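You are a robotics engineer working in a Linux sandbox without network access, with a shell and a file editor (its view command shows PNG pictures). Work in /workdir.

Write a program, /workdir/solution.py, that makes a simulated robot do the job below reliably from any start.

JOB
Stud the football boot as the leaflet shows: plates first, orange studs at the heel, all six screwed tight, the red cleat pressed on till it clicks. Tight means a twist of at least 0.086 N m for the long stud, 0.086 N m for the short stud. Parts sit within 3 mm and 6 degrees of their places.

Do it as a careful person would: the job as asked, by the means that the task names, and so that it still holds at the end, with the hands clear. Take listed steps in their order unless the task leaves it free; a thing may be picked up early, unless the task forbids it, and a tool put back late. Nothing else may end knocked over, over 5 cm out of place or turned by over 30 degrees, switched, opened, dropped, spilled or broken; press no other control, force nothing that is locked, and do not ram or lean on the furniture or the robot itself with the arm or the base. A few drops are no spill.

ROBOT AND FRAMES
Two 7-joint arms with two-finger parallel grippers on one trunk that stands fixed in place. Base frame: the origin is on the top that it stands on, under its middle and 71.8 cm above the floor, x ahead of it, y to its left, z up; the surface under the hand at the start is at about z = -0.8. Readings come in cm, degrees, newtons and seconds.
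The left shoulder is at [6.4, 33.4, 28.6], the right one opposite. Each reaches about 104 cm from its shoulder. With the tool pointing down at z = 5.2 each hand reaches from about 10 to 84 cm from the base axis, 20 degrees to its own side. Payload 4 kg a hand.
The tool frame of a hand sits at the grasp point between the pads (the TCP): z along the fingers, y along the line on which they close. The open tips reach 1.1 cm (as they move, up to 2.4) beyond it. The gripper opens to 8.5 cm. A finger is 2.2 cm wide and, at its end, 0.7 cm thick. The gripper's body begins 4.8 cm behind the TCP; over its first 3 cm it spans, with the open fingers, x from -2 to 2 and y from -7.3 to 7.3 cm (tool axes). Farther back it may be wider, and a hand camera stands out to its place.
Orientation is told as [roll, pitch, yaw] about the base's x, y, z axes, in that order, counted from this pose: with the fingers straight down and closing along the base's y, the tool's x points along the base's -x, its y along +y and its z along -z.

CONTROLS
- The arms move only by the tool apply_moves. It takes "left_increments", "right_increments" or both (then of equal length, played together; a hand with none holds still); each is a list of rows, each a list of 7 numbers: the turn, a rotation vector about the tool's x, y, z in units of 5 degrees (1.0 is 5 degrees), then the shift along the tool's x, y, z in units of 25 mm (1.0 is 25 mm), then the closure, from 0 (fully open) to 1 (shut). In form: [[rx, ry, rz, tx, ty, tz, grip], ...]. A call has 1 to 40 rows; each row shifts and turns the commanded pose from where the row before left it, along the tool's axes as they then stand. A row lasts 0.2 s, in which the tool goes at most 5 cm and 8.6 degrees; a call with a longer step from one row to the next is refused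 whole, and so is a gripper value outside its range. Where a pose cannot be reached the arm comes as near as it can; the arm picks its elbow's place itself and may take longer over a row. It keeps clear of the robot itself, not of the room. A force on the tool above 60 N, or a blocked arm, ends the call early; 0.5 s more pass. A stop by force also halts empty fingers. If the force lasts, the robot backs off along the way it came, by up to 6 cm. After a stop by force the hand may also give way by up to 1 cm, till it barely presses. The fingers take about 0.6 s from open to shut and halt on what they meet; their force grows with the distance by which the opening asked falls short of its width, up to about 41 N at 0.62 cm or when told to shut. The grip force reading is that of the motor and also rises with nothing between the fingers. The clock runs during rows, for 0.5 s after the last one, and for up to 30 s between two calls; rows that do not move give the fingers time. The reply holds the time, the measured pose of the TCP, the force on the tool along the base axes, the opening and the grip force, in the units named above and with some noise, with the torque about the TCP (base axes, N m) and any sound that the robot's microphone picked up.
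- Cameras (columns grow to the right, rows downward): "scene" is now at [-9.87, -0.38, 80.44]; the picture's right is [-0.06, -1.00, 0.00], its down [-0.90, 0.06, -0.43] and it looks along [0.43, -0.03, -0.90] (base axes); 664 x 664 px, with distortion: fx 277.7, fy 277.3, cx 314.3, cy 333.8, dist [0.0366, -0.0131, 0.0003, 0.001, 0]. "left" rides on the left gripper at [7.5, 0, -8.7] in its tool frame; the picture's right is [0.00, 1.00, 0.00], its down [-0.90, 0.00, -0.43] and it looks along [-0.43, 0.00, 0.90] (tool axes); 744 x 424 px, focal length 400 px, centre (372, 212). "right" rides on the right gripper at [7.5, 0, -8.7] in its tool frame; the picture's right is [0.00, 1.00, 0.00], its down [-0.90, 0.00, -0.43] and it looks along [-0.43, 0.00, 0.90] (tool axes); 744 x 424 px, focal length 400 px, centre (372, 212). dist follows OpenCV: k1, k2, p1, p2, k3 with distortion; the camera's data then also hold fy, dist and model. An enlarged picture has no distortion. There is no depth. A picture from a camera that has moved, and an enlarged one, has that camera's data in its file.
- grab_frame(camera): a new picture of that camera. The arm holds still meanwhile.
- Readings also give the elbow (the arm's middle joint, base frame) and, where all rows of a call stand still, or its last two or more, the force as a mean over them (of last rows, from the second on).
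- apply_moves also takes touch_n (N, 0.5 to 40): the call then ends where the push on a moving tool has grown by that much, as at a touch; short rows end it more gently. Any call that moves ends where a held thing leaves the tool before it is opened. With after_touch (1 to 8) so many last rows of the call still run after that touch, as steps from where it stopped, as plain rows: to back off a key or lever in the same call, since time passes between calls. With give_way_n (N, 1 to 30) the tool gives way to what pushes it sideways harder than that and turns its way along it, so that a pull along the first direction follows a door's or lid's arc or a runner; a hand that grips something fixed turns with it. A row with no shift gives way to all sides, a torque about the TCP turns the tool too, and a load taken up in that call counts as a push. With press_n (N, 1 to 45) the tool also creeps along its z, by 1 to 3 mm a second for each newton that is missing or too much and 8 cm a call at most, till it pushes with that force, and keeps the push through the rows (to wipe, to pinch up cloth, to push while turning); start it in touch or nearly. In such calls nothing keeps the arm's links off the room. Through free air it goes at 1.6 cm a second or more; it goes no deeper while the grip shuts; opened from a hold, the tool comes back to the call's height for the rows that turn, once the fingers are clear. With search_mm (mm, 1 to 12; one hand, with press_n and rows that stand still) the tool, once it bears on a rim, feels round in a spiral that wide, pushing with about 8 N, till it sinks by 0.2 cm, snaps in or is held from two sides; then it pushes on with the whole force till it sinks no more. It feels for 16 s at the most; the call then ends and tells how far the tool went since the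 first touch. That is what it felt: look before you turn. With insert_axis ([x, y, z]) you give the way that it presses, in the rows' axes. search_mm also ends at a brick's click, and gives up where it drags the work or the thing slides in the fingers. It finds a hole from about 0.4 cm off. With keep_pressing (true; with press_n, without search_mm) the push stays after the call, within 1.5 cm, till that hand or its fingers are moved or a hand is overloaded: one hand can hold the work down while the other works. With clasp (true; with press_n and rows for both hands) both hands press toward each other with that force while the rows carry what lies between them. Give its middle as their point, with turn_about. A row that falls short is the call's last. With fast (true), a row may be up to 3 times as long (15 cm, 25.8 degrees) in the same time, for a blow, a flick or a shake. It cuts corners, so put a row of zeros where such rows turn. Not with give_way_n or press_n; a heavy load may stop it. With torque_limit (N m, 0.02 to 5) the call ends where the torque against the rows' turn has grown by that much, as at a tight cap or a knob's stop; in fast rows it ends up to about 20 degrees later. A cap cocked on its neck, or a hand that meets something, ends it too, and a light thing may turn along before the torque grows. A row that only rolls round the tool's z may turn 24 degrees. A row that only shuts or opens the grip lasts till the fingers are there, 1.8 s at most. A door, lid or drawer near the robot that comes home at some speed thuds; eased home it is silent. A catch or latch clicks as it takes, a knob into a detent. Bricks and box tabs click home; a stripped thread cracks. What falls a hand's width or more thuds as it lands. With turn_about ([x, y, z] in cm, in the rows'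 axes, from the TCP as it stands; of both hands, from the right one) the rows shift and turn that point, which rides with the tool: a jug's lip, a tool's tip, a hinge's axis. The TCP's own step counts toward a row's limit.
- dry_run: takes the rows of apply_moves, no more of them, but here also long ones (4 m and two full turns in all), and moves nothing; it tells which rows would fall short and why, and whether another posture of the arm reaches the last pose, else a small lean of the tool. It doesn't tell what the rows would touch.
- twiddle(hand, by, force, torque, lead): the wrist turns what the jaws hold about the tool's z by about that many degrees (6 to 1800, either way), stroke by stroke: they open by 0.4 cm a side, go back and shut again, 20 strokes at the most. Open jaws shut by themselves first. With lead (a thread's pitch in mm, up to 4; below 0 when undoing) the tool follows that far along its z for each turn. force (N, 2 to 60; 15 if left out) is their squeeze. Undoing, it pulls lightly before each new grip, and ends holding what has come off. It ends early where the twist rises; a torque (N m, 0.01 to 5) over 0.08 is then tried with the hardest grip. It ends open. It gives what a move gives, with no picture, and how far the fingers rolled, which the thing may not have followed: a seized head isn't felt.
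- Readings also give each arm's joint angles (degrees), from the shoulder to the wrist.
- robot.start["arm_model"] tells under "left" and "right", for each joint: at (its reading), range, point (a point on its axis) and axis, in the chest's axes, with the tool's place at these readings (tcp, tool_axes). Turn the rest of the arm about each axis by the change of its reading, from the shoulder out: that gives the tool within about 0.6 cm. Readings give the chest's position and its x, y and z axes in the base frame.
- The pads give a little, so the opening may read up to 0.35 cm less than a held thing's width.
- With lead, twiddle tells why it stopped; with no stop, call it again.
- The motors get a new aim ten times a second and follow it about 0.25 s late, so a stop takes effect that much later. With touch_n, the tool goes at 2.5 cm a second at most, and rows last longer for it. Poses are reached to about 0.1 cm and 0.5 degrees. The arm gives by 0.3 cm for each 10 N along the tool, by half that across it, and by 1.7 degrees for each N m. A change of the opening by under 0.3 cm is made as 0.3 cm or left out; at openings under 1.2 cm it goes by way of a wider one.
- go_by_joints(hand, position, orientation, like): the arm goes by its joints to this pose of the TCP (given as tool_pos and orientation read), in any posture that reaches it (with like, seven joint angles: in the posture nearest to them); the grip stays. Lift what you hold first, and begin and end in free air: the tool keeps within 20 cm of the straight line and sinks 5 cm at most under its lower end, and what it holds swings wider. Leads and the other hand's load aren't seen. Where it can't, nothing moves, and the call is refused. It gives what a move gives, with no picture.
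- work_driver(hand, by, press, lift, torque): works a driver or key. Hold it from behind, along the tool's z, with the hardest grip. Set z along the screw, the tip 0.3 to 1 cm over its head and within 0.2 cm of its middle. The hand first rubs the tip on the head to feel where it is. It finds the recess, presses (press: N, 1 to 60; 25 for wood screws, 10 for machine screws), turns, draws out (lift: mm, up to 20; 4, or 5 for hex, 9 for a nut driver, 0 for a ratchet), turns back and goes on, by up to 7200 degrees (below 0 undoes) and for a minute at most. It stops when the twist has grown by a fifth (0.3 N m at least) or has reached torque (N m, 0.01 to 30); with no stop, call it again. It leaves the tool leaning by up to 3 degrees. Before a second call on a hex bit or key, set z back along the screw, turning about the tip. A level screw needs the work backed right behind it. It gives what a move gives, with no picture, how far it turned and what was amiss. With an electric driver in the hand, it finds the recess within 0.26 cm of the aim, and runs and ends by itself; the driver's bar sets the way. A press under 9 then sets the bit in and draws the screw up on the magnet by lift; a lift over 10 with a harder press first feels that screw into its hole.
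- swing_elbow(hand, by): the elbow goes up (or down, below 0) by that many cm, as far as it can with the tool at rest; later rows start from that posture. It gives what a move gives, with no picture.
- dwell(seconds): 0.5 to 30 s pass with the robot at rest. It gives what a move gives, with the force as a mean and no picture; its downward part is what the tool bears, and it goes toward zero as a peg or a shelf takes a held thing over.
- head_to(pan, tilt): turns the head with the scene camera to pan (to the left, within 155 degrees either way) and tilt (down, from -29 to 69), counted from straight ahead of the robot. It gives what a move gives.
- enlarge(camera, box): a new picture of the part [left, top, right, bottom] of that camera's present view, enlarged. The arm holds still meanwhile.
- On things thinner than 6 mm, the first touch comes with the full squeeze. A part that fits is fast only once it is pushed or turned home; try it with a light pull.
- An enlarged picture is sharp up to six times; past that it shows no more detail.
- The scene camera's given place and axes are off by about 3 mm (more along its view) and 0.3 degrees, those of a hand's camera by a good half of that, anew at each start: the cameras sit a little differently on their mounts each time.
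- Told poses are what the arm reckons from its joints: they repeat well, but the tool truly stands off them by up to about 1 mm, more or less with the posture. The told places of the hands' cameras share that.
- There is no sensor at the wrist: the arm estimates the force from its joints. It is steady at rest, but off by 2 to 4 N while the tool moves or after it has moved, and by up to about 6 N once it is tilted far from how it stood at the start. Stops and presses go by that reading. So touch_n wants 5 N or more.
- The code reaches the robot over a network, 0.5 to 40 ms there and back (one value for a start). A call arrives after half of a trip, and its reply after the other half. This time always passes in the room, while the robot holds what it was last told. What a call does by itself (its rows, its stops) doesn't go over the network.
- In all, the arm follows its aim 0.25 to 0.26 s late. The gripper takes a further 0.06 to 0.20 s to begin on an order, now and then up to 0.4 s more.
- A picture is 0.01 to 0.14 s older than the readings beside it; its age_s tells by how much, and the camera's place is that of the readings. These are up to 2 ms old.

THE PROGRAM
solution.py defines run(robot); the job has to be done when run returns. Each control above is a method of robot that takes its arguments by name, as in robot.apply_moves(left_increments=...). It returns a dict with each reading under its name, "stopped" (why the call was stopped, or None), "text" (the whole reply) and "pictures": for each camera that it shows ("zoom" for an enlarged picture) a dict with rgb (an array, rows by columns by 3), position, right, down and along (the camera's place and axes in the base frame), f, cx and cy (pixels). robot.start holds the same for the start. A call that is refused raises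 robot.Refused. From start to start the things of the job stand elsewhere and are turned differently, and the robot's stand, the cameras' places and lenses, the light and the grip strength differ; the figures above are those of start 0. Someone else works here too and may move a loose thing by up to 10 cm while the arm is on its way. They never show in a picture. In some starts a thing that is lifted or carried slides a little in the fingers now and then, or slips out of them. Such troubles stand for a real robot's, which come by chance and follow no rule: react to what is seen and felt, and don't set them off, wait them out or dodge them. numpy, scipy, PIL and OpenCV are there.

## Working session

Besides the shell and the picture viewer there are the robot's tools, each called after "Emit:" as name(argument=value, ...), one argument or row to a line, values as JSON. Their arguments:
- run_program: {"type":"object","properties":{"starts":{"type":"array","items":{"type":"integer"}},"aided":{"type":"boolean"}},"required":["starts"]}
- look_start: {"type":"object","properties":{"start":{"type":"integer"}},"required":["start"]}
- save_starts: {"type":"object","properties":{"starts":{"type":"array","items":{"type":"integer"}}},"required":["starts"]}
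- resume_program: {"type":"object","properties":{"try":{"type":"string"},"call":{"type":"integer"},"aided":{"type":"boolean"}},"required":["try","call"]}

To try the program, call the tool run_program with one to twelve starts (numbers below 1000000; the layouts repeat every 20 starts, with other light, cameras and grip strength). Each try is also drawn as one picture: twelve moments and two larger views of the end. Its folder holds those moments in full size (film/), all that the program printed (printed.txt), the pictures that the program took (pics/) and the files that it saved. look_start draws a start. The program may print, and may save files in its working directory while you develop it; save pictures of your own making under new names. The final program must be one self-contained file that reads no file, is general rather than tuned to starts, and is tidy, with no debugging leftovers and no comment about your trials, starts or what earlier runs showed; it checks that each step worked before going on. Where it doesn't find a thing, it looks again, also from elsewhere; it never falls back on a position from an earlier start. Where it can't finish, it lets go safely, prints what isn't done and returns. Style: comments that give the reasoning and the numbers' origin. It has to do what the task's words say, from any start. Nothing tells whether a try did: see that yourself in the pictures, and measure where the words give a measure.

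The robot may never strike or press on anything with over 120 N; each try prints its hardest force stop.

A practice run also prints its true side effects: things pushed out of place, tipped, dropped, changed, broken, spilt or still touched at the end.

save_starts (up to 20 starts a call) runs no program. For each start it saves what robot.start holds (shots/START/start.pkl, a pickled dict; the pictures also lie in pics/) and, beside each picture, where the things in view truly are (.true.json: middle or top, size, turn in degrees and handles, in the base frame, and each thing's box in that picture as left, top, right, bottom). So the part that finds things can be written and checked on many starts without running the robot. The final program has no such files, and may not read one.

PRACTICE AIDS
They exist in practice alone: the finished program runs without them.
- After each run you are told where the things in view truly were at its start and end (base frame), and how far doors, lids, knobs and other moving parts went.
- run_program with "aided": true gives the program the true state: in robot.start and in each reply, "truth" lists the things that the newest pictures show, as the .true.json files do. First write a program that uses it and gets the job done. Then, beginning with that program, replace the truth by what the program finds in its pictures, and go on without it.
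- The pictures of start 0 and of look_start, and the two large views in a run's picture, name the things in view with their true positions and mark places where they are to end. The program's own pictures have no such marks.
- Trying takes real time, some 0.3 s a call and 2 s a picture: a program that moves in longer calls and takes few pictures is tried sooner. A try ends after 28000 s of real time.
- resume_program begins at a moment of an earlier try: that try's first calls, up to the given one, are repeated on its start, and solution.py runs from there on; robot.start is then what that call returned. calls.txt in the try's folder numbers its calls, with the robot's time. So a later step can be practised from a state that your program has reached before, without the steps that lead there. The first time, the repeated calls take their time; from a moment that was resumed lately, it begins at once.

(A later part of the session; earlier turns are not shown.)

```bash
cd /workdir && grep -n "def feel" -A36 src/c_hand.py; sed -n 410,445p src/j_job.py; grep -l "60 N" runs/0[4-6]*/trace.txt; grep -h "60 N" runs/0[4-6]*/trace.txt | cut -c1-200
```

```text
162:    def feel(self, depth, step=0.05):
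163-        """Go down by up to depth cm (up, below 0); True if something stops the tool on the way.
164-
165-        The force reading lags, so only slow rows end gently. It also jumps by some newtons when
166-        the joints turn round, so a stop counts as a touch only when a second push gets no farther.
167-        """
168-        goal, R, left = self.aim_p - depth * self.way, self.aim_R, np.inf
169-        for force in (5, 5, 6, 7, 7, 8):
170-            stopped = self.move(goal, R, step, touch_n=force)
171-            if not stopped:
172-                return False
173-            if "row's line" in stopped:
174-                self.aim_p, self.aim_R = goal + (self.p[2] - goal[2]) * self.way, R
175-            before, left, step = left, (self.p[2] - goal[2]) * np.sign(depth), 0.05
176-            if before - left < 0.04:
177-                break
178-        return True
179-
180-    def is_caught(self):
181-        """Whether the held part resists a gentle push along the closing line, as it does on its post."""
182-        here = self.aim_p
183-        return any(self.move(here + way * self.aim_R[:, 1], step=0.05, touch_n=6) for way in (0.45, -0.45, 0))
184-
185-    def press(self, force):
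186-        """Push straight down with that force, then ease off."""
187-        self.play([(self.aim_p, self.aim_R, self.opening)] * 10, press_n=force, insert_axis=(-self.aim_R[2]).tolist())
188-        self.aim_p, self.aim_R = self.p, self.R
189-
190-    def route(self, start, p, R, goal):
191-        """The poses that an even run of the joints to goal would pass, but without its sag."""
192-        ends = [(place - tcp, turn_between(tool, axes)) for place, axes, (tcp, tool, _, _)
193-                in ((start, self.aim_R, self.chain.forward(self.q)), (p, R, self.chain.forward(goal)))]
194-
195-        def pose(s):
196-            tcp, tool, _, _ = self.chain.forward(self.q + s * (goal - self.q))
197-            shift, turning = np.average(ends, 0, (1 - s, s))
198-            return at_height(tcp + shift, start[2] + s * (p[2] - start[2])), tool @ turn_by(turning), self.opening
        return np.linalg.norm(part.t - guess.t) < 0.3 and share > 0.3 and colour_share(view, part) > 0.25

    def confirm(self, hand, site):
        if not any(self.is_on(hand, site, angle) for angle in (90, 30)):
            site.clear()
            raise Trouble(f"the {site.name} is not in its place")

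    def top_of(self, site):
        return self.scene.on_boot(site.at) + site.kind.height * UP

    def press_home(self, hand, site):
        """Push on the cleat's top with the shut fingers; push fits take up to 45 N."""
        self.touch(hand, self.top_of(site), 0.0, above=0.8)
        for force in (25, 45, 45):
            if not any(arm.clicked for arm in self.hands):
                hand.press(force)
        hand.rise(3)
        if not any(arm.clicked for arm in self.hands):
            raise Trouble("the cleat did not click")

    def check_seat(self, hand, site):
        """Feel whether the part is right down; at worst it would stand 1 cm higher, on top of the posts."""
        excess = self.touch(hand, self.top_of(site), 0.0, above=1.2) - self.top_of(site)[2]
        note("height", excess)  #DEV
        hand.rise(3)
        if excess > 0.2:
            site.fast, site.filled = False, not isinstance(site.kind, Plate)
            raise Trouble(f"the {site.name} stands {10 * excess:.1f} mm too high")

    def fit(self, site):
        hand = self.hands[0]
        if not site.filled:
            held = self.fetch(site)
            hand = self.grasp.hand
            for arm in self.hands:
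                arm.clicked = False
runs/042_start301/trace.txt
runs/054_start616/trace.txt
runs/066_start843/trace.txt
1505 2549.5 apply l 10 {'press_n': 30} [25.51,10.69,19.59] [20.4,-0.6,-178.5] F [-2.4,0.3,1.4] T -0.03 g 0.0 24.8 q [16,1,-15,134,-29,38,-10] long  [25.4,9.7,16.2] y-29.0 t0 ['stopped in row 7 (left h
1547 2607.7 apply r 2  [27.53,-2.84,20.84] [0.0,0.1,148.2] F [-0.8,-0.2,0.1] T -0.14 g 2.32 0.2 q [51,15,-4,108,1,56,-88] short [27.5,-2.8,16.0] y173.0 t0 ['stopped in row 1 (left hand): the force on 
44 107.6 apply l 40 {'touch_n': 5} [24.89,9.89,16.64] [0.0,0.0,-179.3] F [-2.5,-1.6,-0.3] T -0.24 g 1.27 0.2 q [24,13,-30,124,9,45,-61] footb [24.8,4.8,7.3] y-89.0 t0 ['stopped in row 30 (left hand): 
43 110.7 apply l 40 {'touch_n': 5} [20.47,9.55,16.57] [0.0,0.0,177.6] F [-0.2,-1.1,1.0] T 0.1 g 1.32 0.1 q [42,9,-18,128,4,44,-60] footb [20.4,4.6,7.2] y-92.0 t0 ['stopped in row 31 (left hand): the f
```

```bash
cd /workdir && ls runs/066_start843; sed -n 40,47p runs/066_start843/calls.txt; sed -n 8,20p runs/066_start843/trace.txt | cut -c1-260; sed -n 40,47p runs/054_start616/trace.txt | cut -c1-330
```

```text
calls.txt
film
film.png
log.pkl
notes.txt
pics
printed.txt
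solution.py
states.pkl
trace.txt
40 101.3 s apply_moves
41 103.0 s apply_moves
42 103.9 s apply_moves
43 110.7 s apply_moves
44 112.3 s apply_moves
45 113.5 s apply_moves
46 115.0 s apply_moves
47 117.2 s apply_moves
8 grab_frame scene 
9 enlarge scene 
10 enlarge scene 
11 enlarge scene 
12 35.5 swing r 0  [35.68,-62.68,48.02] [-0.1,0.1,135.0] F [2.0,0.9,0.7] T 0.0 g 8.52 0.2 q [-22,18,40,56,-12,110,10] short [30.3,-30.2,0.7] y-159.0 t0 ['right hand out of reach,approached as far as the arm can: row 1']
13 40.8 apply r 24  [27.14,5.66,35.98] [-0.2,-0.1,177.6] F [0.2,-0.4,-0.3] T 0.02 g 8.52 0.1 q [64,17,4,76,-1,87,-62] footb [20.4,4.6,7.3] y-92.0 t0 
14 grab_frame right cal
15 42.4 apply r 5  [20.65,9.54,33.03] [-0.2,-0.1,177.6] F [1.3,-0.8,1.0] T -0.02 g 8.52 0.2 q [73,19,4,79,-1,82,-72] footb [20.4,4.6,7.3] y-92.0 t0 
16 44.2 apply r 6  [20.63,9.48,20.21] [-0.1,-0.1,177.6] F [-0.7,-1.9,0.1] T 0.01 g 8.52 0.1 q [72,25,2,95,-1,60,-72] footb [20.4,4.6,7.3] y-92.0 t0 
17 45.7 apply r 2  [20.65,9.5,20.25] [0.2,-0.1,178.0] F [0.7,-0.1,-0.7] T 0.01 g 1.27 0.1 q [73,25,2,95,-1,61,-72] footb [20.4,4.6,7.3] y-92.0 t0 
18 46.6 apply r 2  [20.61,9.5,18.14] [0.2,-0.1,178.0] F [0.8,-0.7,0.0] T 0.09 g 1.27 0.0 q [72,26,2,97,-1,57,-72] footb [20.4,4.6,7.3] y-92.0 t0 
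19 54.5 apply r 40 {'touch_n': 5} [20.62,9.5,16.57] [0.2,-0.1,178.0] F [0.7,0.1,3.1] T 0.02 g 1.27 0.0 q [72,28,2,98,-1,55,-72] footb [20.4,4.6,7.3] y-92.0 t0 ['touch']
20 58.0 apply r 21 {'touch_n': 5} [20.67,9.57,16.47] [0.2,0.0,178.0] F [1.0,-2.2,7.8] T -0.09 g 1.27 0.3 q [72,28,2,98,-1,54,-72] footb [20.4,4.6,7.2] y-92.0 t0 ['touch']
40 96.8 apply l 6  [24.83,9.96,32.89] [-0.2,0.0,-179.8] F [-1.0,-0.5,0.4] T -0.04 g 8.52 0.1 q [22,0,-28,103,0,78,-50] footb [24.8,4.8,7.3] y-89.0 t0 
41 98.5 apply l 6  [24.8,9.86,19.8] [-0.2,0.0,-179.8] F [-1.3,-0.3,0.8] T -0.13 g 8.52 0.1 q [25,9,-29,120,6,52,-57] footb [24.8,4.8,7.3] y-89.0 t0 
42 100.2 apply l 2  [24.81,9.95,19.8] [0.0,0.0,-179.3] F [-1.4,-1.2,0.2] T -0.17 g 1.27 0.1 q [25,9,-29,121,5,52,-57] footb [24.8,4.8,7.3] y-89.0 t0 
43 101.1 apply l 2  [24.82,9.91,17.84] [0.0,-0.1,-179.3] F [-1.4,-1.9,0.7] T 0.0 g 1.27 0.1 q [26,11,-28,123,7,48,-59] footb [24.8,4.8,7.3] y-89.0 t0 
44 107.6 apply l 40 {'touch_n': 5} [24.89,9.89,16.64] [0.0,0.0,-179.3] F [-2.5,-1.6,-0.3] T -0.24 g 1.27 0.2 q [24,13,-30,124,9,45,-61] footb [24.8,4.8,7.3] y-89.0 t0 ['stopped in row 30 (left hand): the force on the tool passed its limit at 60 N (the readings are from after the stop); the commanded pose is now the measured one'
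45 109.2 apply l 29 {'touch_n': 5} [24.82,9.88,16.62] [0.0,0.0,-179.3] F [-2.0,-1.2,-0.2] T -0.3 g 1.27 0.2 q [25,13,-30,124,9,45,-62] footb [24.8,4.8,7.3] y-89.0 t0 ['touch']
46 110.3 apply l 3  [24.84,9.97,21.57] [0.0,0.0,-179.3] F [-1.0,-0.6,-1.8] T -0.25 g 1.27 0.1 q [22,7,-31,119,4,55,-56] footb [24.8,4.8,7.3] y-89.0 t0 
47 111.8 apply l 2  [24.84,9.93,21.55] [0.0,0.0,-179.3] F [-0.9,-0.1,-1.0] T -0.23 g 8.47 0.0 q [22,7,-31,118,4,55,-56] footb [24.8,4.8,7.3] y-89.0 t0 
```

Emit:
run_program(
  starts=[1100,1101,1102,1103,1109,1110,1113,1114,1116,1117,1118,1119],
)

```text
start 1100: the program ran to its end; ended at 2304 s after 1298 calls; force stops 0; side effects: none; picture: runs/067_start1100/film.png
truly, at the start (base frame, cm): football boot middle [24.5, 0.4, 7.5], turned -93.0 degrees; black stud plate middle [27.9, 19.8, 2.0], turned -85.0 degrees; blue stud plate middle [32.1, 28.2, 2.0], turned -85.0 degrees; green stud plate middle [22.2, 27.3, 2.0], turned -85.0 degrees; long stud middle [31.8, -38.3, 0.4], turned -147.0 degrees; long stud middle [39.3, -16.7, 1.2], turned 30.0 degrees; short stud middle [29.5, -23.5, 1.0], turned 149.0 degrees; short stud middle [38.2, -29.5, 1.0], turned -85.0 degrees; short stud middle [25.2, -18.6, 1.0], turned -85.0 degrees; short stud middle [33.1, -22.3, 1.0], turned -43.0 degrees; centre cleat middle [38.9, -25.7, 1.0], turned 40.0 degrees; football boot leaflet middle [55.2, -23.8, 12.7], turned -85.0 degrees; boot stud board middle [31.7, -24.1, -0.2], turned -85.0 degrees; right insole middle [61.6, 17.4, 0.1], turned 11.0 degrees; left insole middle [61.1, 18.3, -0.4], turned 13.0 degrees; sticker middle [37.0, 4.0, -0.6], turned -75.0 degrees
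truly, at the end (base frame, cm): football boot middle [24.3, -0.6, 7.5], turned -94.0 degrees; black stud plate middle [24.9, 8.1, 15.0], turned -94.0 degrees; blue stud plate middle [24.0, -3.8, 15.0], turned -94.0 degrees; green stud plate middle [23.8, -9.5, 15.0], turned -94.0 degrees; long stud middle [26.9, 8.0, 15.8], turned -139.0 degrees; long stud middle [23.0, 8.3, 15.8], turned -35.0 degrees; short stud middle [26.8, -4.0, 15.6], turned 112.0 degrees; short stud middle [21.7, -9.3, 15.6], turned -119.0 degrees; short stud middle [25.8, -9.5, 15.6], turned -97.0 degrees; short stud middle [21.4, -3.6, 15.6], turned -81.0 degrees; centre cleat middle [24.4, 0.6, 15.2], turned -34.0 degrees; lamp head middle [65.0, 46.0, 33.8], turned to 0.1 degrees (shut 0.0, open 30.0); lamp switch middle [69.8, 48.6, 41.1], turned to 60.0 degrees (shut 0.0, open 60.0)
truly, parts that move: lamp head turns from 0 (shut) to 30 (open) degrees: 0.1 at the start, 0.1 to 0.1 on the way, 0.1 at the end; lamp switch turns from 0 (shut) to 60 (open) degrees: 60 at the start, 60 to 60 on the way, 60 at the end; right desk drawer slides from 0 (shut) to 260 (open) mm: 0 at the start, 0 to 0 on the way, 0 at the end; left desk drawer slides from 0 (shut) to 260 (open) mm: 0 at the start, 0 to 0 on the way, 0 at the end

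start 1101: the program ran to its end; ended at 2387 s after 1330 calls; force stops 0; side effects: none; picture: runs/067_start1101/film.png
truly, at the start (base frame, cm): football boot middle [23.5, 3.2, 7.5], turned -85.0 degrees; black stud plate middle [26.3, 21.7, 2.0], turned -88.0 degrees; blue stud plate middle [31.1, 29.9, 2.0], turned -88.0 degrees; green stud plate middle [21.1, 29.5, 2.0], turned -88.0 degrees; long stud middle [27.6, -34.8, 0.4], turned -16.0 degrees; long stud middle [34.1, -14.6, 1.2], turned -85.0 degrees; short stud middle [23.0, -18.9, 1.0], turned -18.0 degrees; short stud middle [38.5, -31.6, 0.3], turned 170.0 degrees; short stud middle [25.4, -13.6, 1.0], turned 153.0 degrees; short stud middle [28.6, -21.1, 1.0], turned -85.0 degrees; centre cleat middle [33.5, -23.3, 1.0], turned -170.0 degrees; football boot leaflet middle [51.6, -24.3, 12.7], turned -87.0 degrees; sticker middle [34.0, 7.0, -0.5], turned -76.0 degrees; boot stud board middle [28.6, -21.1, -0.2], turned -85.0 degrees; right insole middle [58.7, 20.3, 0.1], turned 11.0 degrees; left insole middle [58.1, 21.1, -0.3], turned 13.0 degrees
truly, at the end (base frame, cm): football boot middle [23.3, 2.3, 7.5], turned -87.0 degrees; black stud plate middle [22.8, 11.0, 15.0], turned -86.0 degrees; blue stud plate middle [23.6, -0.8, 15.0], turned -86.0 degrees; green stud plate middle [23.9, -6.6, 15.0], turned -87.0 degrees; long stud middle [24.8, 11.2, 15.8], turned -25.0 degrees; long stud middle [20.9, 11.0, 15.8], turned -123.0 degrees; short stud middle [26.2, -0.7, 15.6], turned -58.0 degrees; short stud middle [25.9, -6.4, 15.6], turned 54.0 degrees; short stud middle [21.7, -6.6, 15.6], turned 150.0 degrees; short stud middle [20.8, -1.1, 15.6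], turned -120.0 degrees; centre cleat middle [23.3, 3.5, 15.3], turned -178.0 degrees; lamp head middle [62.1, 48.9, 33.8], turned to 0.1 degrees (shut 0.0, open 30.0); lamp switch middle [67.0, 51.5, 41.1], turned to 60.0 degrees (shut 0.0, open 60.0)
truly, parts that move: lamp head turns from 0 (shut) to 30 (open) degrees: 0.1 at the start, 0.1 to 0.1 on the way, 0.1 at the end; lamp switch turns from 0 (shut) to 60 (open) degrees: 60 at the start, 60 to 60 on the way, 60 at the end; right desk drawer slides from 0 (shut) to 260 (open) mm: 0 at the start, 0 to 0 on the way, 0 at the end; left desk drawer slides from 0 (shut) to 260 (open) mm: 0 at the start, 0 to 0 on the way, 0 at the end

start 1102: the program ran to its end; ended at 2409 s after 1367 calls; force stops 0; side effects: none; picture: runs/067_start1102/film.png
truly, at the start (base frame, cm): football boot middle [27.5, 6.1, 7.6], turned -103.0 degrees; black stud plate middle [33.0, 24.8, 2.1], turned -97.0 degrees; blue stud plate middle [38.9, 32.1, 2.1], turned -97.0 degrees; green stud plate middle [29.0, 33.3, 2.1], turned -97.0 degrees; long stud middle [19.0, -30.8, 0.5], turned -142.0 degrees; long stud middle [32.9, -12.9, 1.3], turned -61.0 degrees; short stud middle [22.8, -20.7, 1.1], turned -175.0 degrees; short stud middle [35.2, -28.4, 1.1], turned 54.0 degrees; short stud middle [24.0, -16.3, 1.1], turned -22.0 degrees; short stud middle [29.9, -20.0, 1.1], turned 40.0 degrees; centre cleat middle [33.7, -19.6, 1.1], turned -97.0 degrees; football boot leaflet middle [50.3, -21.7, 12.8], turned -99.0 degrees; sticker middle [38.7, 7.4, -0.4], turned -87.0 degrees; boot stud board middle [27.7, -18.9, -0.1], turned -97.0 degrees; stud plate board middle [33.5, 28.7, 0.5],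 turned -97.0 degrees; yellow toothbrush middle [56.6, 25.6, 0.3], turned -10.0 degrees
truly, at the end (base frame, cm): football boot middle [26.8, 5.0, 7.6], turned -106.0 degrees; black stud plate middle [29.2, 13.4, 15.1], turned -106.0 degrees; blue stud plate middle [25.8, 1.9, 15.1], turned -106.0 degrees; green stud plate middle [24.4, -3.5, 15.1], turned -106.0 degrees; long stud middle [31.1, 12.9, 15.9], turned -50.0 degrees; long stud middle [27.3, 14.0, 15.9], turned -90.0 degrees; short stud middle [26.4, -4.0, 15.7], turned -162.0 degrees; short stud middle [22.4, -2.9, 15.7], turned -49.0 degrees; short stud middle [28.5, 1.2, 15.7], turned -89.0 degrees; short stud middle [23.3, 2.7, 15.7], turned -15.0 degrees; centre cleat middle [27.1, 6.2, 15.4], turned -134.0 degrees
truly, parts that move: lamp head turns from 0 (shut) to 30 (open) degrees: 0.1 at the start, 0.1 to 0.1 on the way, 0.1 at the end; left desk drawer slides from 0 (shut) to 260 (open) mm: 0 at the start, 0 to 0 on the way, 0 at the end; right desk drawer slides from 0 (shut) to 260 (open) mm: 0 at the start, 0 to 0 on the way, 0 at the end

start 1103: the program ran to its end; ended at 2388 s after 1349 calls; force stops 0; side effects: none; picture: runs/067_start1103/film.png
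truly, at the start (base frame, cm): football boot middle [20.4, 4.6, 8.1], turned -92.0 degrees; black stud plate middle [23.4, 22.9, 2.6], turned -88.0 degrees; blue stud plate middle [28.2, 31.0, 2.6], turned -88.0 degrees; green stud plate middle [18.2, 30.7, 2.6], turned -88.0 degrees; long stud middle [21.6, -30.5, 1.8], turned 52.0 degrees; long stud middle [30.6, -14.9, 1.8], turned -88.0 degrees; short stud middle [23.2, -25.3, 1.6], turned 136.0 degrees; short stud middle [30.3, -30.2, 1.6], turned -159.0 degrees; short stud middle [21.5, -14.7, 1.6], turned -14.0 degrees; short stud middle [26.1, -20.2, 1.6], turned -146.0 degrees; centre cleat middle [33.8, -20.5, 1.6], turned -77.0 degrees; football boot leaflet middle [47.4, -18.1, 13.3], turned -90.0 degrees; sticker middle [31.6, 6.6, 0.0], turned -79.0 degrees; right insole middle [57.0, 18.6, 0.6], turned 8.0 degrees; lamp head middle [61.9, 47.0, 34.4], turned to 0.1 degrees (shut 0.0, open 30.0); left insole middle [56.5, 19.5, 0.2], turned 10.0 degrees
truly, at the end (base frame, cm): football boot middle [20.3, 3.7, 8.1], turned -93.0 degrees; black stud plate middle [20.7, 12.5, 15.5], turned -93.0 degrees; blue stud plate middle [20.0, 0.5, 15.5], turned -93.0 degrees; green stud plate middle [19.8, -5.1, 15.5], turned -93.0 degrees; long stud middle [22.7, 12.4, 16.4], turned 50.0 degrees; long stud middle [18.8, 12.6, 16.4], turned -134.0 degrees; short stud middle [22.8, 0.4, 16.1], turned 92.0 degrees; short stud middle [21.9, -5.2, 16.1], turned 112.0 degrees; short stud middle [17.7, -5.0, 16.1], turned -32.0 degrees; short stud middle [17.4, 0.7, 16.1], turned 162.0 degrees; centre cleat middle [20.3, 4.9, 15.8], turned -172.0 degrees; lamp head middle [61.9, 47.0, 34.4], turned to 0.1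 degrees (shut 0.0, open 30.0); lamp switch middle [67.0, 49.3, 41.7], turned to 60.0 degrees (shut 0.0, open 60.0)
truly, parts that move: lamp head turns from 0 (shut) to 30 (open) degrees: 0.1 at the start, 0.1 to 0.1 on the way, 0.1 at the end; lamp switch turns from 0 (shut) to 60 (open) degrees: 60 at the start, 60 to 60 on the way, 60 at the end; left desk drawer slides from 0 (shut) to 260 (open) mm: 0 at the start, 0 to 0 on the way, 0 at the end; right desk drawer slides from 0 (shut) to 260 (open) mm: 0 at the start, 0 to 0 on the way, 0 at the end

start 1109: the program ran to its end; ended at 2464 s after 1368 calls; force stops 0; side effects: none; picture: runs/067_start1109/film.png
truly, at the start (base frame, cm): football boot middle [30.5, -0.7, 7.1], turned -90.0 degrees; black stud plate middle [34.0, 18.5, 1.6], turned -93.0 degrees; blue stud plate middle [39.4, 26.2, 1.6], turned -93.0 degrees; green stud plate middle [29.4, 26.7, 1.6], turned -93.0 degrees; long stud middle [25.2, -31.1, 0.8], turned -93.0 degrees; long stud middle [39.7, -20.3, 0.8], turned 25.0 degrees; short stud middle [25.5, -25.1, 0.6], turned -93.0 degrees; short stud middle [35.8, -33.2, 0.6], turned 56.0 degrees; short stud middle [25.1, -16.9, 0.6], turned -130.0 degrees; short stud middle [31.5, -25.5, 0.6], turned -93.0 degrees; centre cleat middle [40.8, -30.1, 0.6], turned 65.0 degrees; football boot leaflet middle [54.0, -30.4, 12.3], turned -95.0 degrees; right insole middle [67.1, 11.3, -0.3], turned 3.0 degrees; left insole middle [66.6, 12.2, -0.7], turned 5.0 degrees; lamp head middle [74.4, 39.2, 33.4], turned to 0.1 degrees (shut 0.0, open 30.0); yellow toothbrush middle [56.7, 23.9, -0.2], turned -3.0 degrees
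truly, at the end (base frame, cm): football boot middle [30.2, -1.7, 7.1], turned -91.0 degrees; black stud plate middle [30.4, 7.1, 14.6], turned -92.0 degrees; blue stud plate middle [30.1, -5.0, 14.6], turned -91.0 degrees; green stud plate middle [30.1, -10.6, 14.6], turned -91.0 degrees; long stud middle [28.4, 7.1, 15.4], turned -85.0 degrees; long stud middle [32.3, 7.1, 15.4], turned -27.0 degrees; short stud middle [32.9, -4.9, 15.2], turned -147.0 degrees; short stud middle [28.0, -10.4, 15.2], turned 33.0 degrees; short stud middle [32.2, -10.5, 15.2], turned -127.0 degrees; short stud middle [27.5, -4.8, 15.2], turned -120.0 degrees; centre cleat middle [30.2, -0.5, 14.9], turned -99.0 degrees
truly, parts that move: lamp head turns from 0 (shut) to 30 (open) degrees: 0.1 at the start, 0.1 to 0.1 on the way, 0.1 at the end; insole ball turns from -50 (shut) to 65 (open) degrees: -0 at the start, -0 to -0 on the way, -0 at the end; right desk drawer slides from 0 (shut) to 260 (open) mm: 0 at the start, 0 to 0 on the way, 0 at the end; left desk drawer slides from 0 (shut) to 260 (open) mm: 0 at the start, 0 to 0 on the way, 0 at the end

start 1110: the program ran to its end; ended at 2345 s after 1299 calls; force stops 0; side effects: none; picture: runs/067_start1110/film.png
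truly, at the start (base frame, cm): football boot middle [24.0, -3.9, 7.9], turned -86.0 degrees; black stud plate middle [25.3, 14.9, 2.4], turned -86.0 degrees; blue stud plate middle [29.8, 23.3, 2.4], turned -86.0 degrees; green stud plate middle [19.8, 22.6, 2.4], turned -86.0 degrees; long stud middle [25.2, -37.7, 1.7], turned 149.0 degrees; long stud middle [37.6, -24.4, 1.7], turned -151.0 degrees; short stud middle [22.2, -29.4, 1.4], turned -86.0 degrees; short stud middle [35.4, -33.4, 1.4], turned 153.0 degrees; short stud middle [20.9, -21.6, 1.4], turned 29.0 degrees; short stud middle [27.1, -30.2, 1.4], turned -175.0 degrees; centre cleat middle [37.1, -28.9, 1.5], turned 169.0 degrees; football boot leaflet middle [51.1, -31.6, 13.1], turned -86.0 degrees; right insole middle [59.0, 11.8, 0.5], turned 10.0 degrees; left insole middle [58.5, 12.7, 0.1], turned 12.0 degrees; insole ball middle [67.9, 13.6, 0.5], turned to -0.0 degrees (shut -50.0, open 65.0); insole ball middle [67.4, 14.4, 0.1], turned to -0.0 degrees (shut -50.0, open 65.0)
truly, at the end (base frame, cm): football boot middle [23.8, -4.8, 7.9], turned -87.0 degrees; black stud plate middle [23.4, 4.0, 15.4], turned -87.0 degrees; blue stud plate middle [23.9, -8.0, 15.4], turned -87.0 degrees; green stud plate middle [24.3, -13.5, 15.4], turned -87.0 degrees; long stud middle [21.4, 3.9, 16.3], turned 161.0 degrees; long stud middle [25.3, 4.1, 16.3], turned 109.0 degrees; short stud middle [26.7, -7.9, 16.0], turned -123.0 degrees; short stud middle [22.2, -13.7, 16.0], turned 171.0 degrees; short stud middle [26.4, -13.5, 16.0], turned 44.0 degrees; short stud middle [21.3, -8.2, 16.0], turned 171.0 degrees; centre cleat middle [23.8, -3.6, 15.7], turned 82.0 degrees; lamp head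 middle [63.0, 40.3, 34.2], turned to 0.1 degrees (shut 0.0, open 30.0); lamp switch middle [68.0, 42.8, 41.5], turned to 60.0 degrees (shut 0.0, open 60.0)
truly, parts that move: insole ball turns from -50 (shut) to 65 (open) degrees: -0 at the start, -0 to -0 on the way, -0 at the end; insole ball turns from -50 (shut) to 65 (open) degrees: -0 at the start, -0 to -0 on the way, -0 at the end; lamp head turns from 0 (shut) to 30 (open) degrees: 0.1 at the start, 0.1 to 0.1 on the way, 0.1 at the end; lamp switch turns from 0 (shut) to 60 (open) degrees: 60 at the start, 60 to 60 on the way, 60 at the end; left desk drawer slides from 0 (shut) to 260 (open) mm: 0 at the start, 0 to 0 on the way, 0 at the end; right desk drawer slides from 0 (shut) to 260 (open) mm: 0 at the start, 0 to 0 on the way, 0 at the end

start 1113: the program ran to its end; ended at 2306 s after 1297 calls; force stops 0; side effects: none; picture: runs/067_start1113/film.png
truly, at the start (base frame, cm): football boot middle [24.9, -3.6, 7.8], turned -84.0 degrees; black stud plate middle [25.4, 14.5, 2.2], turned -85.0 degrees; blue stud plate middle [29.7, 22.9, 2.2], turned -85.0 degrees; green stud plate middle [19.7, 22.0, 2.2], turned -85.0 degrees; long stud middle [27.7, -35.6, 1.5], turned -125.0 degrees; long stud middle [38.3, -22.1, 1.5], turned 98.0 degrees; short stud middle [23.5, -29.9, 1.2], turned -85.0 degrees; short stud middle [37.3, -38.0, 1.2], turned -49.0 degrees; short stud middle [23.0, -23.9, 1.2], turned -85.0 degrees; short stud middle [32.9, -32.1, 1.2], turned -22.0 degrees; centre cleat middle [39.4, -28.9, 1.3], turned 146.0 degrees; sticker middle [34.6, -1.2, -0.3], turned -75.0 degrees; football boot leaflet middle [52.1, -26.7, 13.0], turned -85.0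 degrees; right insole middle [59.2, 12.3, 0.3], turned 12.0 degrees; left insole middle [58.7, 13.1, -0.1], turned 14.0 degrees; yellow toothbrush middle [47.5, 22.8, 0.5], turned 11.0 degrees
truly, at the end (base frame, cm): football boot middle [24.7, -4.8, 7.8], turned -85.0 degrees; black stud plate middle [23.9, 3.9, 15.2], turned -85.0 degrees; blue stud plate middle [25.0, -8.0, 15.2], turned -85.0 degrees; green stud plate middle [25.6, -13.6, 15.2], turned -85.0 degrees; long stud middle [22.0, 3.8, 16.1], turned -147.0 degrees; long stud middle [25.9, 4.2, 16.1], turned -6.0 degrees; short stud middle [27.7, -7.7, 15.8], turned -101.0 degrees; short stud middle [27.6, -13.4, 15.8], turned -27.0 degrees; short stud middle [23.4, -13.7, 15.8], turned -85.0 degrees; short stud middle [22.3, -8.2, 15.8], turned -6.0 degrees; centre cleat middle [24.6, -3.6, 15.5], turned -58.0 degrees; lamp head middle [62.4, 40.9, 34.0], turned to 0.1 degrees (shut 0.0, open 30.0); lamp switch middle [67.3, 43.5, 41.4], turned to 60.0 degrees (shut 0.0, open 60.0)
truly, parts that move: lamp head turns from 0 (shut) to 30 (open) degrees: 0.1 at the start, 0.1 to 0.1 on the way, 0.1 at the end; lamp switch turns from 0 (shut) to 60 (open) degrees: 60 at the start, 60 to 60 on the way, 60 at the end; left desk drawer slides from 0 (shut) to 260 (open) mm: 0 at the start, 0 to 0 on the way, 0 at the end; right desk drawer slides from 0 (shut) to 260 (open) mm: 0 at the start, 0 to 0 on the way, 0 at the end

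start 1114: the program ran to its end; ended at 2297 s after 1290 calls; force stops 0; side effects: none; picture: runs/067_start1114/film.png
truly, at the start (base frame, cm): football boot middle [28.2, 5.2, 7.2], turned -91.0 degrees; black stud plate middle [33.2, 23.8, 1.7], turned -88.0 degrees; blue stud plate middle [37.8, 32.0, 1.7], turned -88.0 degrees; green stud plate middle [27.8, 31.6, 1.7], turned -88.0 degrees; long stud middle [31.5, -33.2, 0.2], turned 134.0 degrees; long stud middle [37.3, -10.4, 1.0], turned 12.0 degrees; short stud middle [30.2, -20.4, 0.7], turned 120.0 degrees; short stud middle [38.8, -29.9, 0.3], turned -19.0 degrees; short stud middle [27.1, -11.6, 0.7], turned 28.0 degrees; short stud middle [33.8, -15.6, 0.7], turned -121.0 degrees; centre cleat middle [40.6, -25.6, 0.8], turned -117.0 degrees; sticker middle [39.3, 8.0, -0.8], turned -79.0 degrees; football boot leaflet middle [54.9, -15.1, 12.4], turned -90.0 degrees; stud plate board middle [33.0, 27.8, 0.2], turned -88.0 degrees; boot stud board middle [32.4, -19.7, -0.4], turned -88.0 degrees
truly, at the end (base frame, cm): football boot middle [27.8, 3.7, 7.2], turned -93.0 degrees; black stud plate middle [28.2, 12.5, 14.7], turned -93.0 degrees; blue stud plate middle [27.7, 0.5, 14.7], turned -93.0 degrees; green stud plate middle [27.5, -5.1, 14.7], turned -93.0 degrees; long stud middle [30.2, 12.4, 15.6], turned 118.0 degrees; long stud middle [26.3, 12.6, 15.6], turned 30.0 degrees; short stud middle [25.0, 0.6, 15.3], turned 60.0 degrees; short stud middle [29.5, -5.2, 15.3], turned 34.0 degrees; short stud middle [25.3, -5.0, 15.3], turned 33.0 degrees; short stud middle [30.4, 0.4, 15.3], turned -174.0 degrees; centre cleat middle [27.9, 4.9, 15.0],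 turned 170.0 degrees; lamp head middle [69.8, 48.2, 33.5], turned to 0.1 degrees (shut 0.0, open 30.0); lamp switch middle [74.8, 50.5, 40.8], turned to 60.0 degrees (shut 0.0, open 60.0)
truly, parts that move: lamp head turns from 0 (shut) to 30 (open) degrees: 0.1 at the start, 0.1 to 0.1 on the way, 0.1 at the end; lamp switch turns from 0 (shut) to 60 (open) degrees: 60 at the start, 60 to 60 on the way, 60 at the end; left desk drawer slides from 0 (shut) to 260 (open) mm: 0 at the start, 0 to 0 on the way, 0 at the end; right desk drawer slides from 0 (shut) to 260 (open) mm: 0 at the start, 0 to 0 on the way, 0 at the end

start 1116: the program ran to its end; ended at 2457 s after 1360 calls; force stops 0; side effects: none; picture: runs/067_start1116/film.png
truly, at the start (base frame, cm): football boot middle [24.8, 4.8, 7.4], turned -89.0 degrees; black stud plate middle [31.9, 23.3, 1.8], turned -95.0 degrees; blue stud plate middle [37.6, 30.8, 1.8], turned -95.0 degrees; green stud plate middle [27.6, 31.7, 1.8], turned -95.0 degrees; long stud middle [22.1, -36.7, 0.3], turned -73.0 degrees; long stud middle [36.4, -10.2, 0.3], turned 37.0 degrees; short stud middle [19.5, -18.9, 0.8], turned -2.0 degrees; short stud middle [38.0, -24.0, 0.1], turned -90.0 degrees; short stud middle [21.6, -13.3, 0.8], turned -95.0 degrees; short stud middle [24.6, -18.7, 0.8], turned 142.0 degrees; centre cleat middle [32.6, -21.9, 0.9], turned 178.0 degrees; football boot leaflet middle [49.8, -21.4, 12.5], turned -95.0 degrees; right insole middle [64.0, 15.6, -0.1], turned 1.0 degrees; left insole middle [63.6, 16.6, -0.5], turned 3.0 degrees; sticker middle [37.3, 6.9, -0.7], turned -86.0 degrees; insole ball middle [73.0, 16.0, -0.1], turned to -0.0 degrees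 (shut -50.0, open 65.0)
truly, at the end (base frame, cm): football boot middle [24.4, 3.1, 7.4], turned -91.0 degrees; black stud plate middle [24.6, 11.8, 14.8], turned -91.0 degrees; blue stud plate middle [24.3, -0.1, 14.8], turned -91.0 degrees; green stud plate middle [24.3, -5.6, 14.8], turned -90.0 degrees; long stud middle [26.5, 11.9, 15.7], turned -67.0 degrees; long stud middle [22.6, 11.9, 15.7], turned 47.0 degrees; short stud middle [27.0, -0.1, 15.4], turned -43.0 degrees; short stud middle [26.3, -5.7, 15.4], turned -56.0 degrees; short stud middle [22.1, -5.7, 15.4], turned -94.0 degrees; short stud middle [21.6, 0.0, 15.4], turned 102.0 degrees; centre cleat middle [24.4, 4.3, 15.1], turned 173.0 degrees; lamp head middle [72.4, 43.2, 33.6], turned to 0.1 degrees (shut 0.0, open 30.0)
truly, parts that move: insole ball turns from -50 (shut) to 65 (open) degrees: -0 at the start, -0 to -0 on the way, -0 at the end; lamp head turns from 0 (shut) to 30 (open) degrees: 0.1 at the start, 0.1 to 0.1 on the way, 0.1 at the end; left desk drawer slides from 0 (shut) to 260 (open) mm: 0 at the start, 0 to 0 on the way, 0 at the end; right desk drawer slides from 0 (shut) to 260 (open) mm: 0 at the start, 0 to 0 on the way, 0 at the end

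start 1117: the program ran to its end; ended at 2324 s after 1290 calls; force stops 0; side effects: none; picture: runs/067_start1117/film.png
truly, at the start (base frame, cm): football boot middle [22.7, -2.2, 7.6], turned -91.0 degrees; black stud plate middle [25.5, 15.8, 2.1], turned -88.0 degrees; blue stud plate middle [30.2, 23.9, 2.1], turned -88.0 degrees; green stud plate middle [20.3, 23.7, 2.1], turned -88.0 degrees; long stud middle [22.9, -45.4, 0.6], turned 35.0 degrees; long stud middle [34.5, -20.4, 1.4], turned -122.0 degrees; short stud middle [20.7, -28.4, 1.1], turned -88.0 degrees; short stud middle [33.9, -37.3, 1.1], turned 39.0 degrees; short stud middle [21.0, -24.3, 1.1], turned 85.0 degrees; short stud middle [26.7, -28.2, 1.1], turned -88.0 degrees; centre cleat middle [32.8, -32.1, 1.2], turned 70.0 degrees; football boot leaflet middle [48.6, -26.4, 12.8], turned -88.0 degrees; sticker middle [33.6, -0.5, -0.4], turned -79.0 degrees; right insole middle [59.1, 11.4, 0.2], turned 8.0 degrees; left insole middle [58.6, 12.3, -0.2], turned 10.0 degrees; lamp head middle [64.1, 39.8, 33.9], turned to 0.1 degrees (shut 0.0, open 30.0)
truly, at the end (base frame, cm): football boot middle [22.4, -3.6, 7.6], turned -92.0 degrees; black stud plate middle [22.7, 5.2, 15.1], turned -92.0 degrees; blue stud plate middle [22.3, -6.8, 15.1], turned -92.0 degrees; green stud plate middle [22.2, -12.4, 15.1], turned -91.0 degrees; long stud middle [24.6, 5.2, 16.0], turned 57.0 degrees; long stud middle [20.8, 5.3, 16.0], turned 153.0 degrees; short stud middle [25.0, -6.8, 15.7], turned -102.0 degrees; short stud middle [24.3, -12.4, 15.7], turned 28.0 degrees; short stud middle [20.1, -12.3, 15.7], turned 57.0 degrees; short stud middle [19.6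, -6.7, 15.7], turned -125.0 degrees; centre cleat middle [22.5, -2.4, 15.4], turned 126.0 degrees; lamp head middle [64.1, 39.8, 33.9], turned to 0.1 degrees (shut 0.0, open 30.0); lamp switch middle [69.1, 42.1, 41.2], turned to 60.0 degrees (shut 0.0, open 60.0)
truly, parts that move: lamp head turns from 0 (shut) to 30 (open) degrees: 0.1 at the start, 0.1 to 0.1 on the way, 0.1 at the end; lamp switch turns from 0 (shut) to 60 (open) degrees: 60 at the start, 60 to 60 on the way, 60 at the end; left desk drawer slides from 0 (shut) to 260 (open) mm: 0 at the start, 0 to 0 on the way, 0 at the end; right desk drawer slides from 0 (shut) to 260 (open) mm: 0 at the start, 0 to 0 on the way, 0 at the end

start 1118: the program ran to its end; ended at 2394 s after 1352 calls; force stops 0; side effects: none; picture: runs/067_start1118/film.png
truly, at the start (base frame, cm): football boot middle [26.3, 7.1, 7.4], turned -90.0 degrees; black stud plate middle [29.4, 25.6, 1.9], turned -92.0 degrees; blue stud plate middle [34.7, 33.4, 1.9], turned -92.0 degrees; green stud plate middle [24.7, 33.7, 1.9], turned -92.0 degrees; long stud middle [23.7, -27.5, 1.1], turned 2.0 degrees; long stud middle [34.2, -12.6, 1.1], turned -92.0 degrees; short stud middle [21.9, -21.7, 0.9], turned 174.0 degrees; short stud middle [37.3, -27.8, 0.9], turned -21.0 degrees; short stud middle [22.2, -12.2, 0.9], turned -92.0 degrees; short stud middle [27.9, -14.0, 0.9], turned 153.0 degrees; centre cleat middle [38.8, -19.2, 0.6], turned 169.0 degrees; football boot leaflet middle [50.8, -18.6, 12.6], turned -92.0 degrees; sticker middle [36.6, 8.8, -0.7], turned -82.0 degrees; boot stud board middle [28.0, -18.4, -0.3], turned -92.0 degrees
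truly, at the end (base frame, cm): football boot middle [26.2, 5.9, 7.4], turned -90.0 degrees; black stud plate middle [26.2, 14.6, 14.8], turned -90.0 degrees; blue stud plate middle [26.3, 2.7, 14.8], turned -90.0 degrees; green stud plate middle [26.1, -3.0, 14.8], turned -90.0 degrees; long stud middle [28.2, 14.6, 15.7], turned -31.0 degrees; long stud middle [24.3, 14.7, 15.7], turned -143.0 degrees; short stud middle [28.9, 2.6, 15.4], turned 96.0 degrees; short stud middle [28.3, -3.0, 15.4], turned 170.0 degrees; short stud middle [24.1, -2.9, 15.4], turned 33.0 degrees; short stud middle [23.5, 2.7, 15.4], turned 136.0 degrees; centre cleat middle [26.2, 7.1, 15.1], turned -10.0 degrees; lamp head middle [69.4, 47.2, 33.7], turned to 0.1 degrees (shut 0.0, open 30.0); lamp switch middle [74.6, 49.2, 41.0], turned to 60.0 degrees (shut 0.0, open 60.0)
truly, parts that move: lamp head turns from 0 (shut) to 30 (open) degrees: 0.1 at the start, 0.1 to 0.1 on the way, 0.1 at the end; lamp switch turns from 0 (shut) to 60 (open) degrees: 60 at the start, 60 to 60 on the way, 60 at the end; left desk drawer slides from 0 (shut) to 260 (open) mm: 0 at the start, 0 to 0 on the way, 0 at the end; right desk drawer slides from 0 (shut) to 260 (open) mm: 0 at the start, 0 to 0 on the way, 0 at the end

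start 1119: the program ran to its end; ended at 2780 s after 1547 calls; force stops 0; side effects: none; picture: runs/067_start1119/film.png
truly, at the start (base frame, cm): football boot middle [25.3, 6.0, 7.8], turned -88.0 degrees; black stud plate middle [29.1, 25.1, 2.3], turned -94.0 degrees; blue stud plate middle [34.6, 32.8, 2.3], turned -94.0 degrees; green stud plate middle [24.6, 33.4, 2.3], turned -94.0 degrees; long stud middle [21.2, -28.6, 0.5], turned 16.0 degrees; long stud middle [39.8, -10.5, 0.5], turned 99.0 degrees; short stud middle [22.8, -23.5, 1.3], turned 121.0 degrees; short stud middle [36.8, -30.0, 0.5], turned 66.0 degrees; short stud middle [26.6, -12.0, 1.3], turned -9.0 degrees; short stud middle [31.4, -22.1, 1.3], turned 51.0 degrees; centre cleat middle [41.0, -16.0, 0.7], turned -96.0 degrees; football boot leaflet middle [51.5, -17.4, 13.0], turned -90.0 degrees; boot stud board middle [28.7, -18.0, 0.1], turned -90.0 degrees; sticker middle [36.4, 9.5, -0.3], turned -80.0 degrees
truly, at the end (base frame, cm): football boot middle [25.0, 4.9, 7.8], turned -90.0 degrees; black stud plate middle [25.0, 13.6, 15.3], turned -90.0 degrees; blue stud plate middle [24.9, 1.7, 15.3], turned -90.0 degrees; green stud plate middle [25.0, -4.0, 15.3], turned -90.0 degrees; long stud middle [23.0, 13.7, 16.1], turned -116.0 degrees; long stud middle [26.9, 13.7, 16.1], turned -83.0 degrees; short stud middle [22.9, -3.9, 15.9], turned 62.0 degrees; short stud middle [27.1, -3.9, 15.9], turned -148.0 degrees; short stud middle [27.7, 1.7, 15.9], turned 17.0 degrees; short stud middle [22.3, 1.7, 15.9], turned 13.0 degrees; centre cleat middle [25.0, 6.1, 15.5], turned 144.0 degrees; lamp head middle [68.0, 49.0, 34.1], turned to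 0.1 degrees (shut 0.0, open 30.0); lamp switch middle [73.0, 51.1, 41.4], turned to 60.0 degrees (shut 0.0, open 60.0)
truly, parts that move: lamp head turns from 0 (shut) to 30 (open) degrees: 0.1 at the start, 0.1 to 0.1 on the way, 0.1 at the end; lamp switch turns from 0 (shut) to 60 (open) degrees: 60 at the start, 60 to 60 on the way, 60 at the end; right desk drawer slides from 0 (shut) to 260 (open) mm: 0 at the start, 0 to 0 on the way, 0 at the end; left desk drawer slides from 0 (shut) to 260 (open) mm: 0 at the start, 0 to 0 on the way, 0 at the end
```

```bash
cd /workdir; for d in runs/067_*; do echo "$d: $(cat $d/printed.txt)"; done; ls runs/067_start1119/film; cmp solution.py runs/067_start1119/solution.py && echo same
```

```text
runs/067_start1100: 
runs/067_start1101: 
runs/067_start1102: 
runs/067_start1103: 
runs/067_start1109: 
runs/067_start1110: 
runs/067_start1113: 
runs/067_start1114: 
runs/067_start1116: 
runs/067_start1117: 
runs/067_start1118: 
runs/067_start1119: 
00_0s.png
01_54s.png
02_143s.png
03_232s.png
04_373s.png
05_713s.png
06_889s.png
07_1219s.png
08_1499s.png
09_1847s.png
10_2527s.png
11_2780s.png
same
```

View /workdir/runs/067_start1119/film.png

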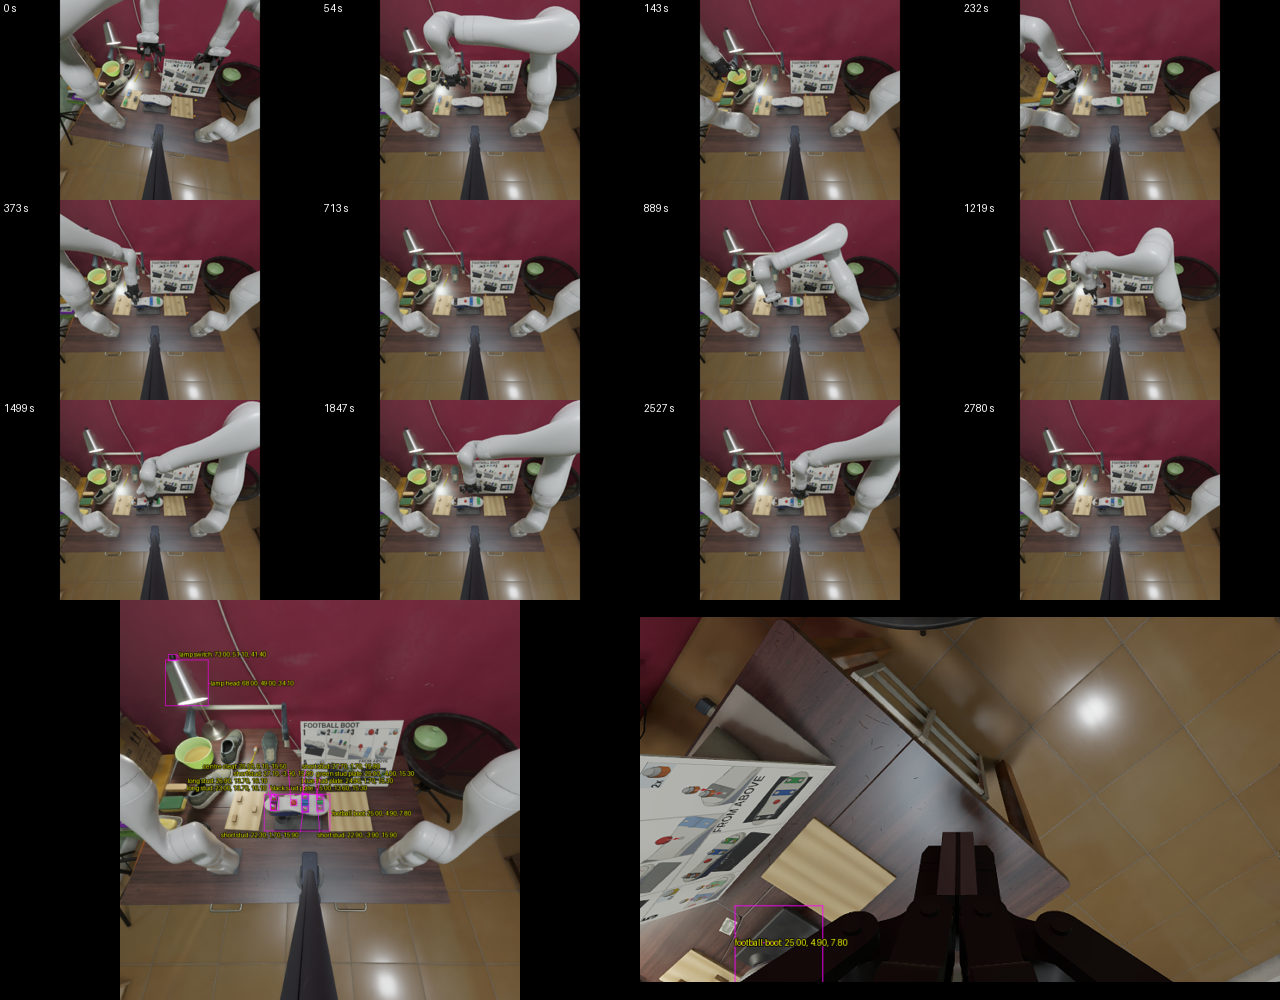

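```bash
cd /workdir && cat pm.py; for d in runs/067_*; do echo "$d pics $(ls $d/pics/*.png | wc -l) scene $(ls $d/pics/*scene*.png | wc -l) last: $(ls $d/pics/*.png | sort -t/ -k4 -n | tail -8 | xargs -n1 basename | tr '\n' ' ')"; done
```

```text
# pm.py run cols width n1 n2 ... : montage of the pictures in a run's pics/
import sys,cv2,numpy as np,glob
cols=int(sys.argv[2]); w=int(sys.argv[3]); ims=[]
for n in sys.argv[4:]:
    f=glob.glob('runs/%s/pics/%03d_*.png'%(sys.argv[1],int(n)))[0]; i=cv2.imread(f); sc=w/i.shape[1]
    i=cv2.resize(i,None,fx=sc,fy=sc,interpolation=cv2.INTER_AREA); cv2.putText(i,n,(3,12),0,0.45,(0,255,255),1); ims.append(i)
rows=[ims[k:k+cols] for k in range(0,len(ims),cols)]
m=np.vstack([np.hstack([np.pad(i,((0,max(j.shape[0] for j in r)-i.shape[0]),(0,0),(0,0))) for i in r]+[np.zeros((max(j.shape[0] for j in r),w*(cols-len(r)),3),np.uint8)]) for r in rows])
cv2.imwrite('pics/a.png',m); print(m.shape)
runs/067_start1100 pics 113 scene 2 last: 1107_zoom.png 1110_zoom.png 1112_zoom.png 1118_zoom.png 1129_zoom.png 1138_zoom.png 1144_zoom.png 1357_zoom.png 
runs/067_start1101 pics 119 scene 2 last: 1147_zoom.png 1150_zoom.png 1152_zoom.png 1157_zoom.png 1168_zoom.png 1178_zoom.png 1184_zoom.png 1391_zoom.png 
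runs/067_start1102 pics 125 scene 2 last: 1193_zoom.png 1196_zoom.png 1198_zoom.png 1203_zoom.png 1214_zoom.png 1224_zoom.png 1230_zoom.png 1428_zoom.png 
runs/067_start1103 pics 120 scene 2 last: 1158_zoom.png 1161_zoom.png 1163_zoom.png 1168_zoom.png 1179_zoom.png 1188_zoom.png 1194_zoom.png 1409_zoom.png 
runs/067_start1109 pics 124 scene 2 last: 1174_zoom.png 1178_zoom.png 1180_zoom.png 1185_zoom.png 1196_zoom.png 1206_zoom.png 1212_zoom.png 1428_zoom.png 
runs/067_start1110 pics 113 scene 2 last: 1111_zoom.png 1114_zoom.png 1116_zoom.png 1121_zoom.png 1132_zoom.png 1141_zoom.png 1147_zoom.png 1360_zoom.png 
runs/067_start1113 pics 113 scene 2 last: 1106_zoom.png 1109_zoom.png 1111_zoom.png 1116_zoom.png 1127_zoom.png 1136_zoom.png 1142_zoom.png 1358_zoom.png 
runs/067_start1114 pics 113 scene 2 last: 1104_zoom.png 1107_zoom.png 1109_zoom.png 1114_zoom.png 1125_zoom.png 1134_zoom.png 1142_zoom.png 1348_zoom.png 
runs/067_start1116 pics 125 scene 2 last: 1176_zoom.png 1179_zoom.png 1182_zoom.png 1188_zoom.png 1199_zoom.png 1208_zoom.png 1214_zoom.png 1420_zoom.png 
runs/067_start1117 pics 113 scene 2 last: 1099_zoom.png 1102_zoom.png 1104_zoom.png 1109_zoom.png 1120_zoom.png 1129_zoom.png 1135_zoom.png 1350_zoom.png 
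runs/067_start1118 pics 120 scene 2 last: 1162_zoom.png 1165_zoom.png 1167_zoom.png 1172_zoom.png 1183_zoom.png 1192_zoom.png 1198_zoom.png 1412_zoom.png 
runs/067_start1119 pics 155 scene 2 last: 1359_zoom.png 1362_zoom.png 1365_zoom.png 1371_zoom.png 1382_zoom.png 1390_zoom.png 1397_zoom.png 1610_zoom.png 
```

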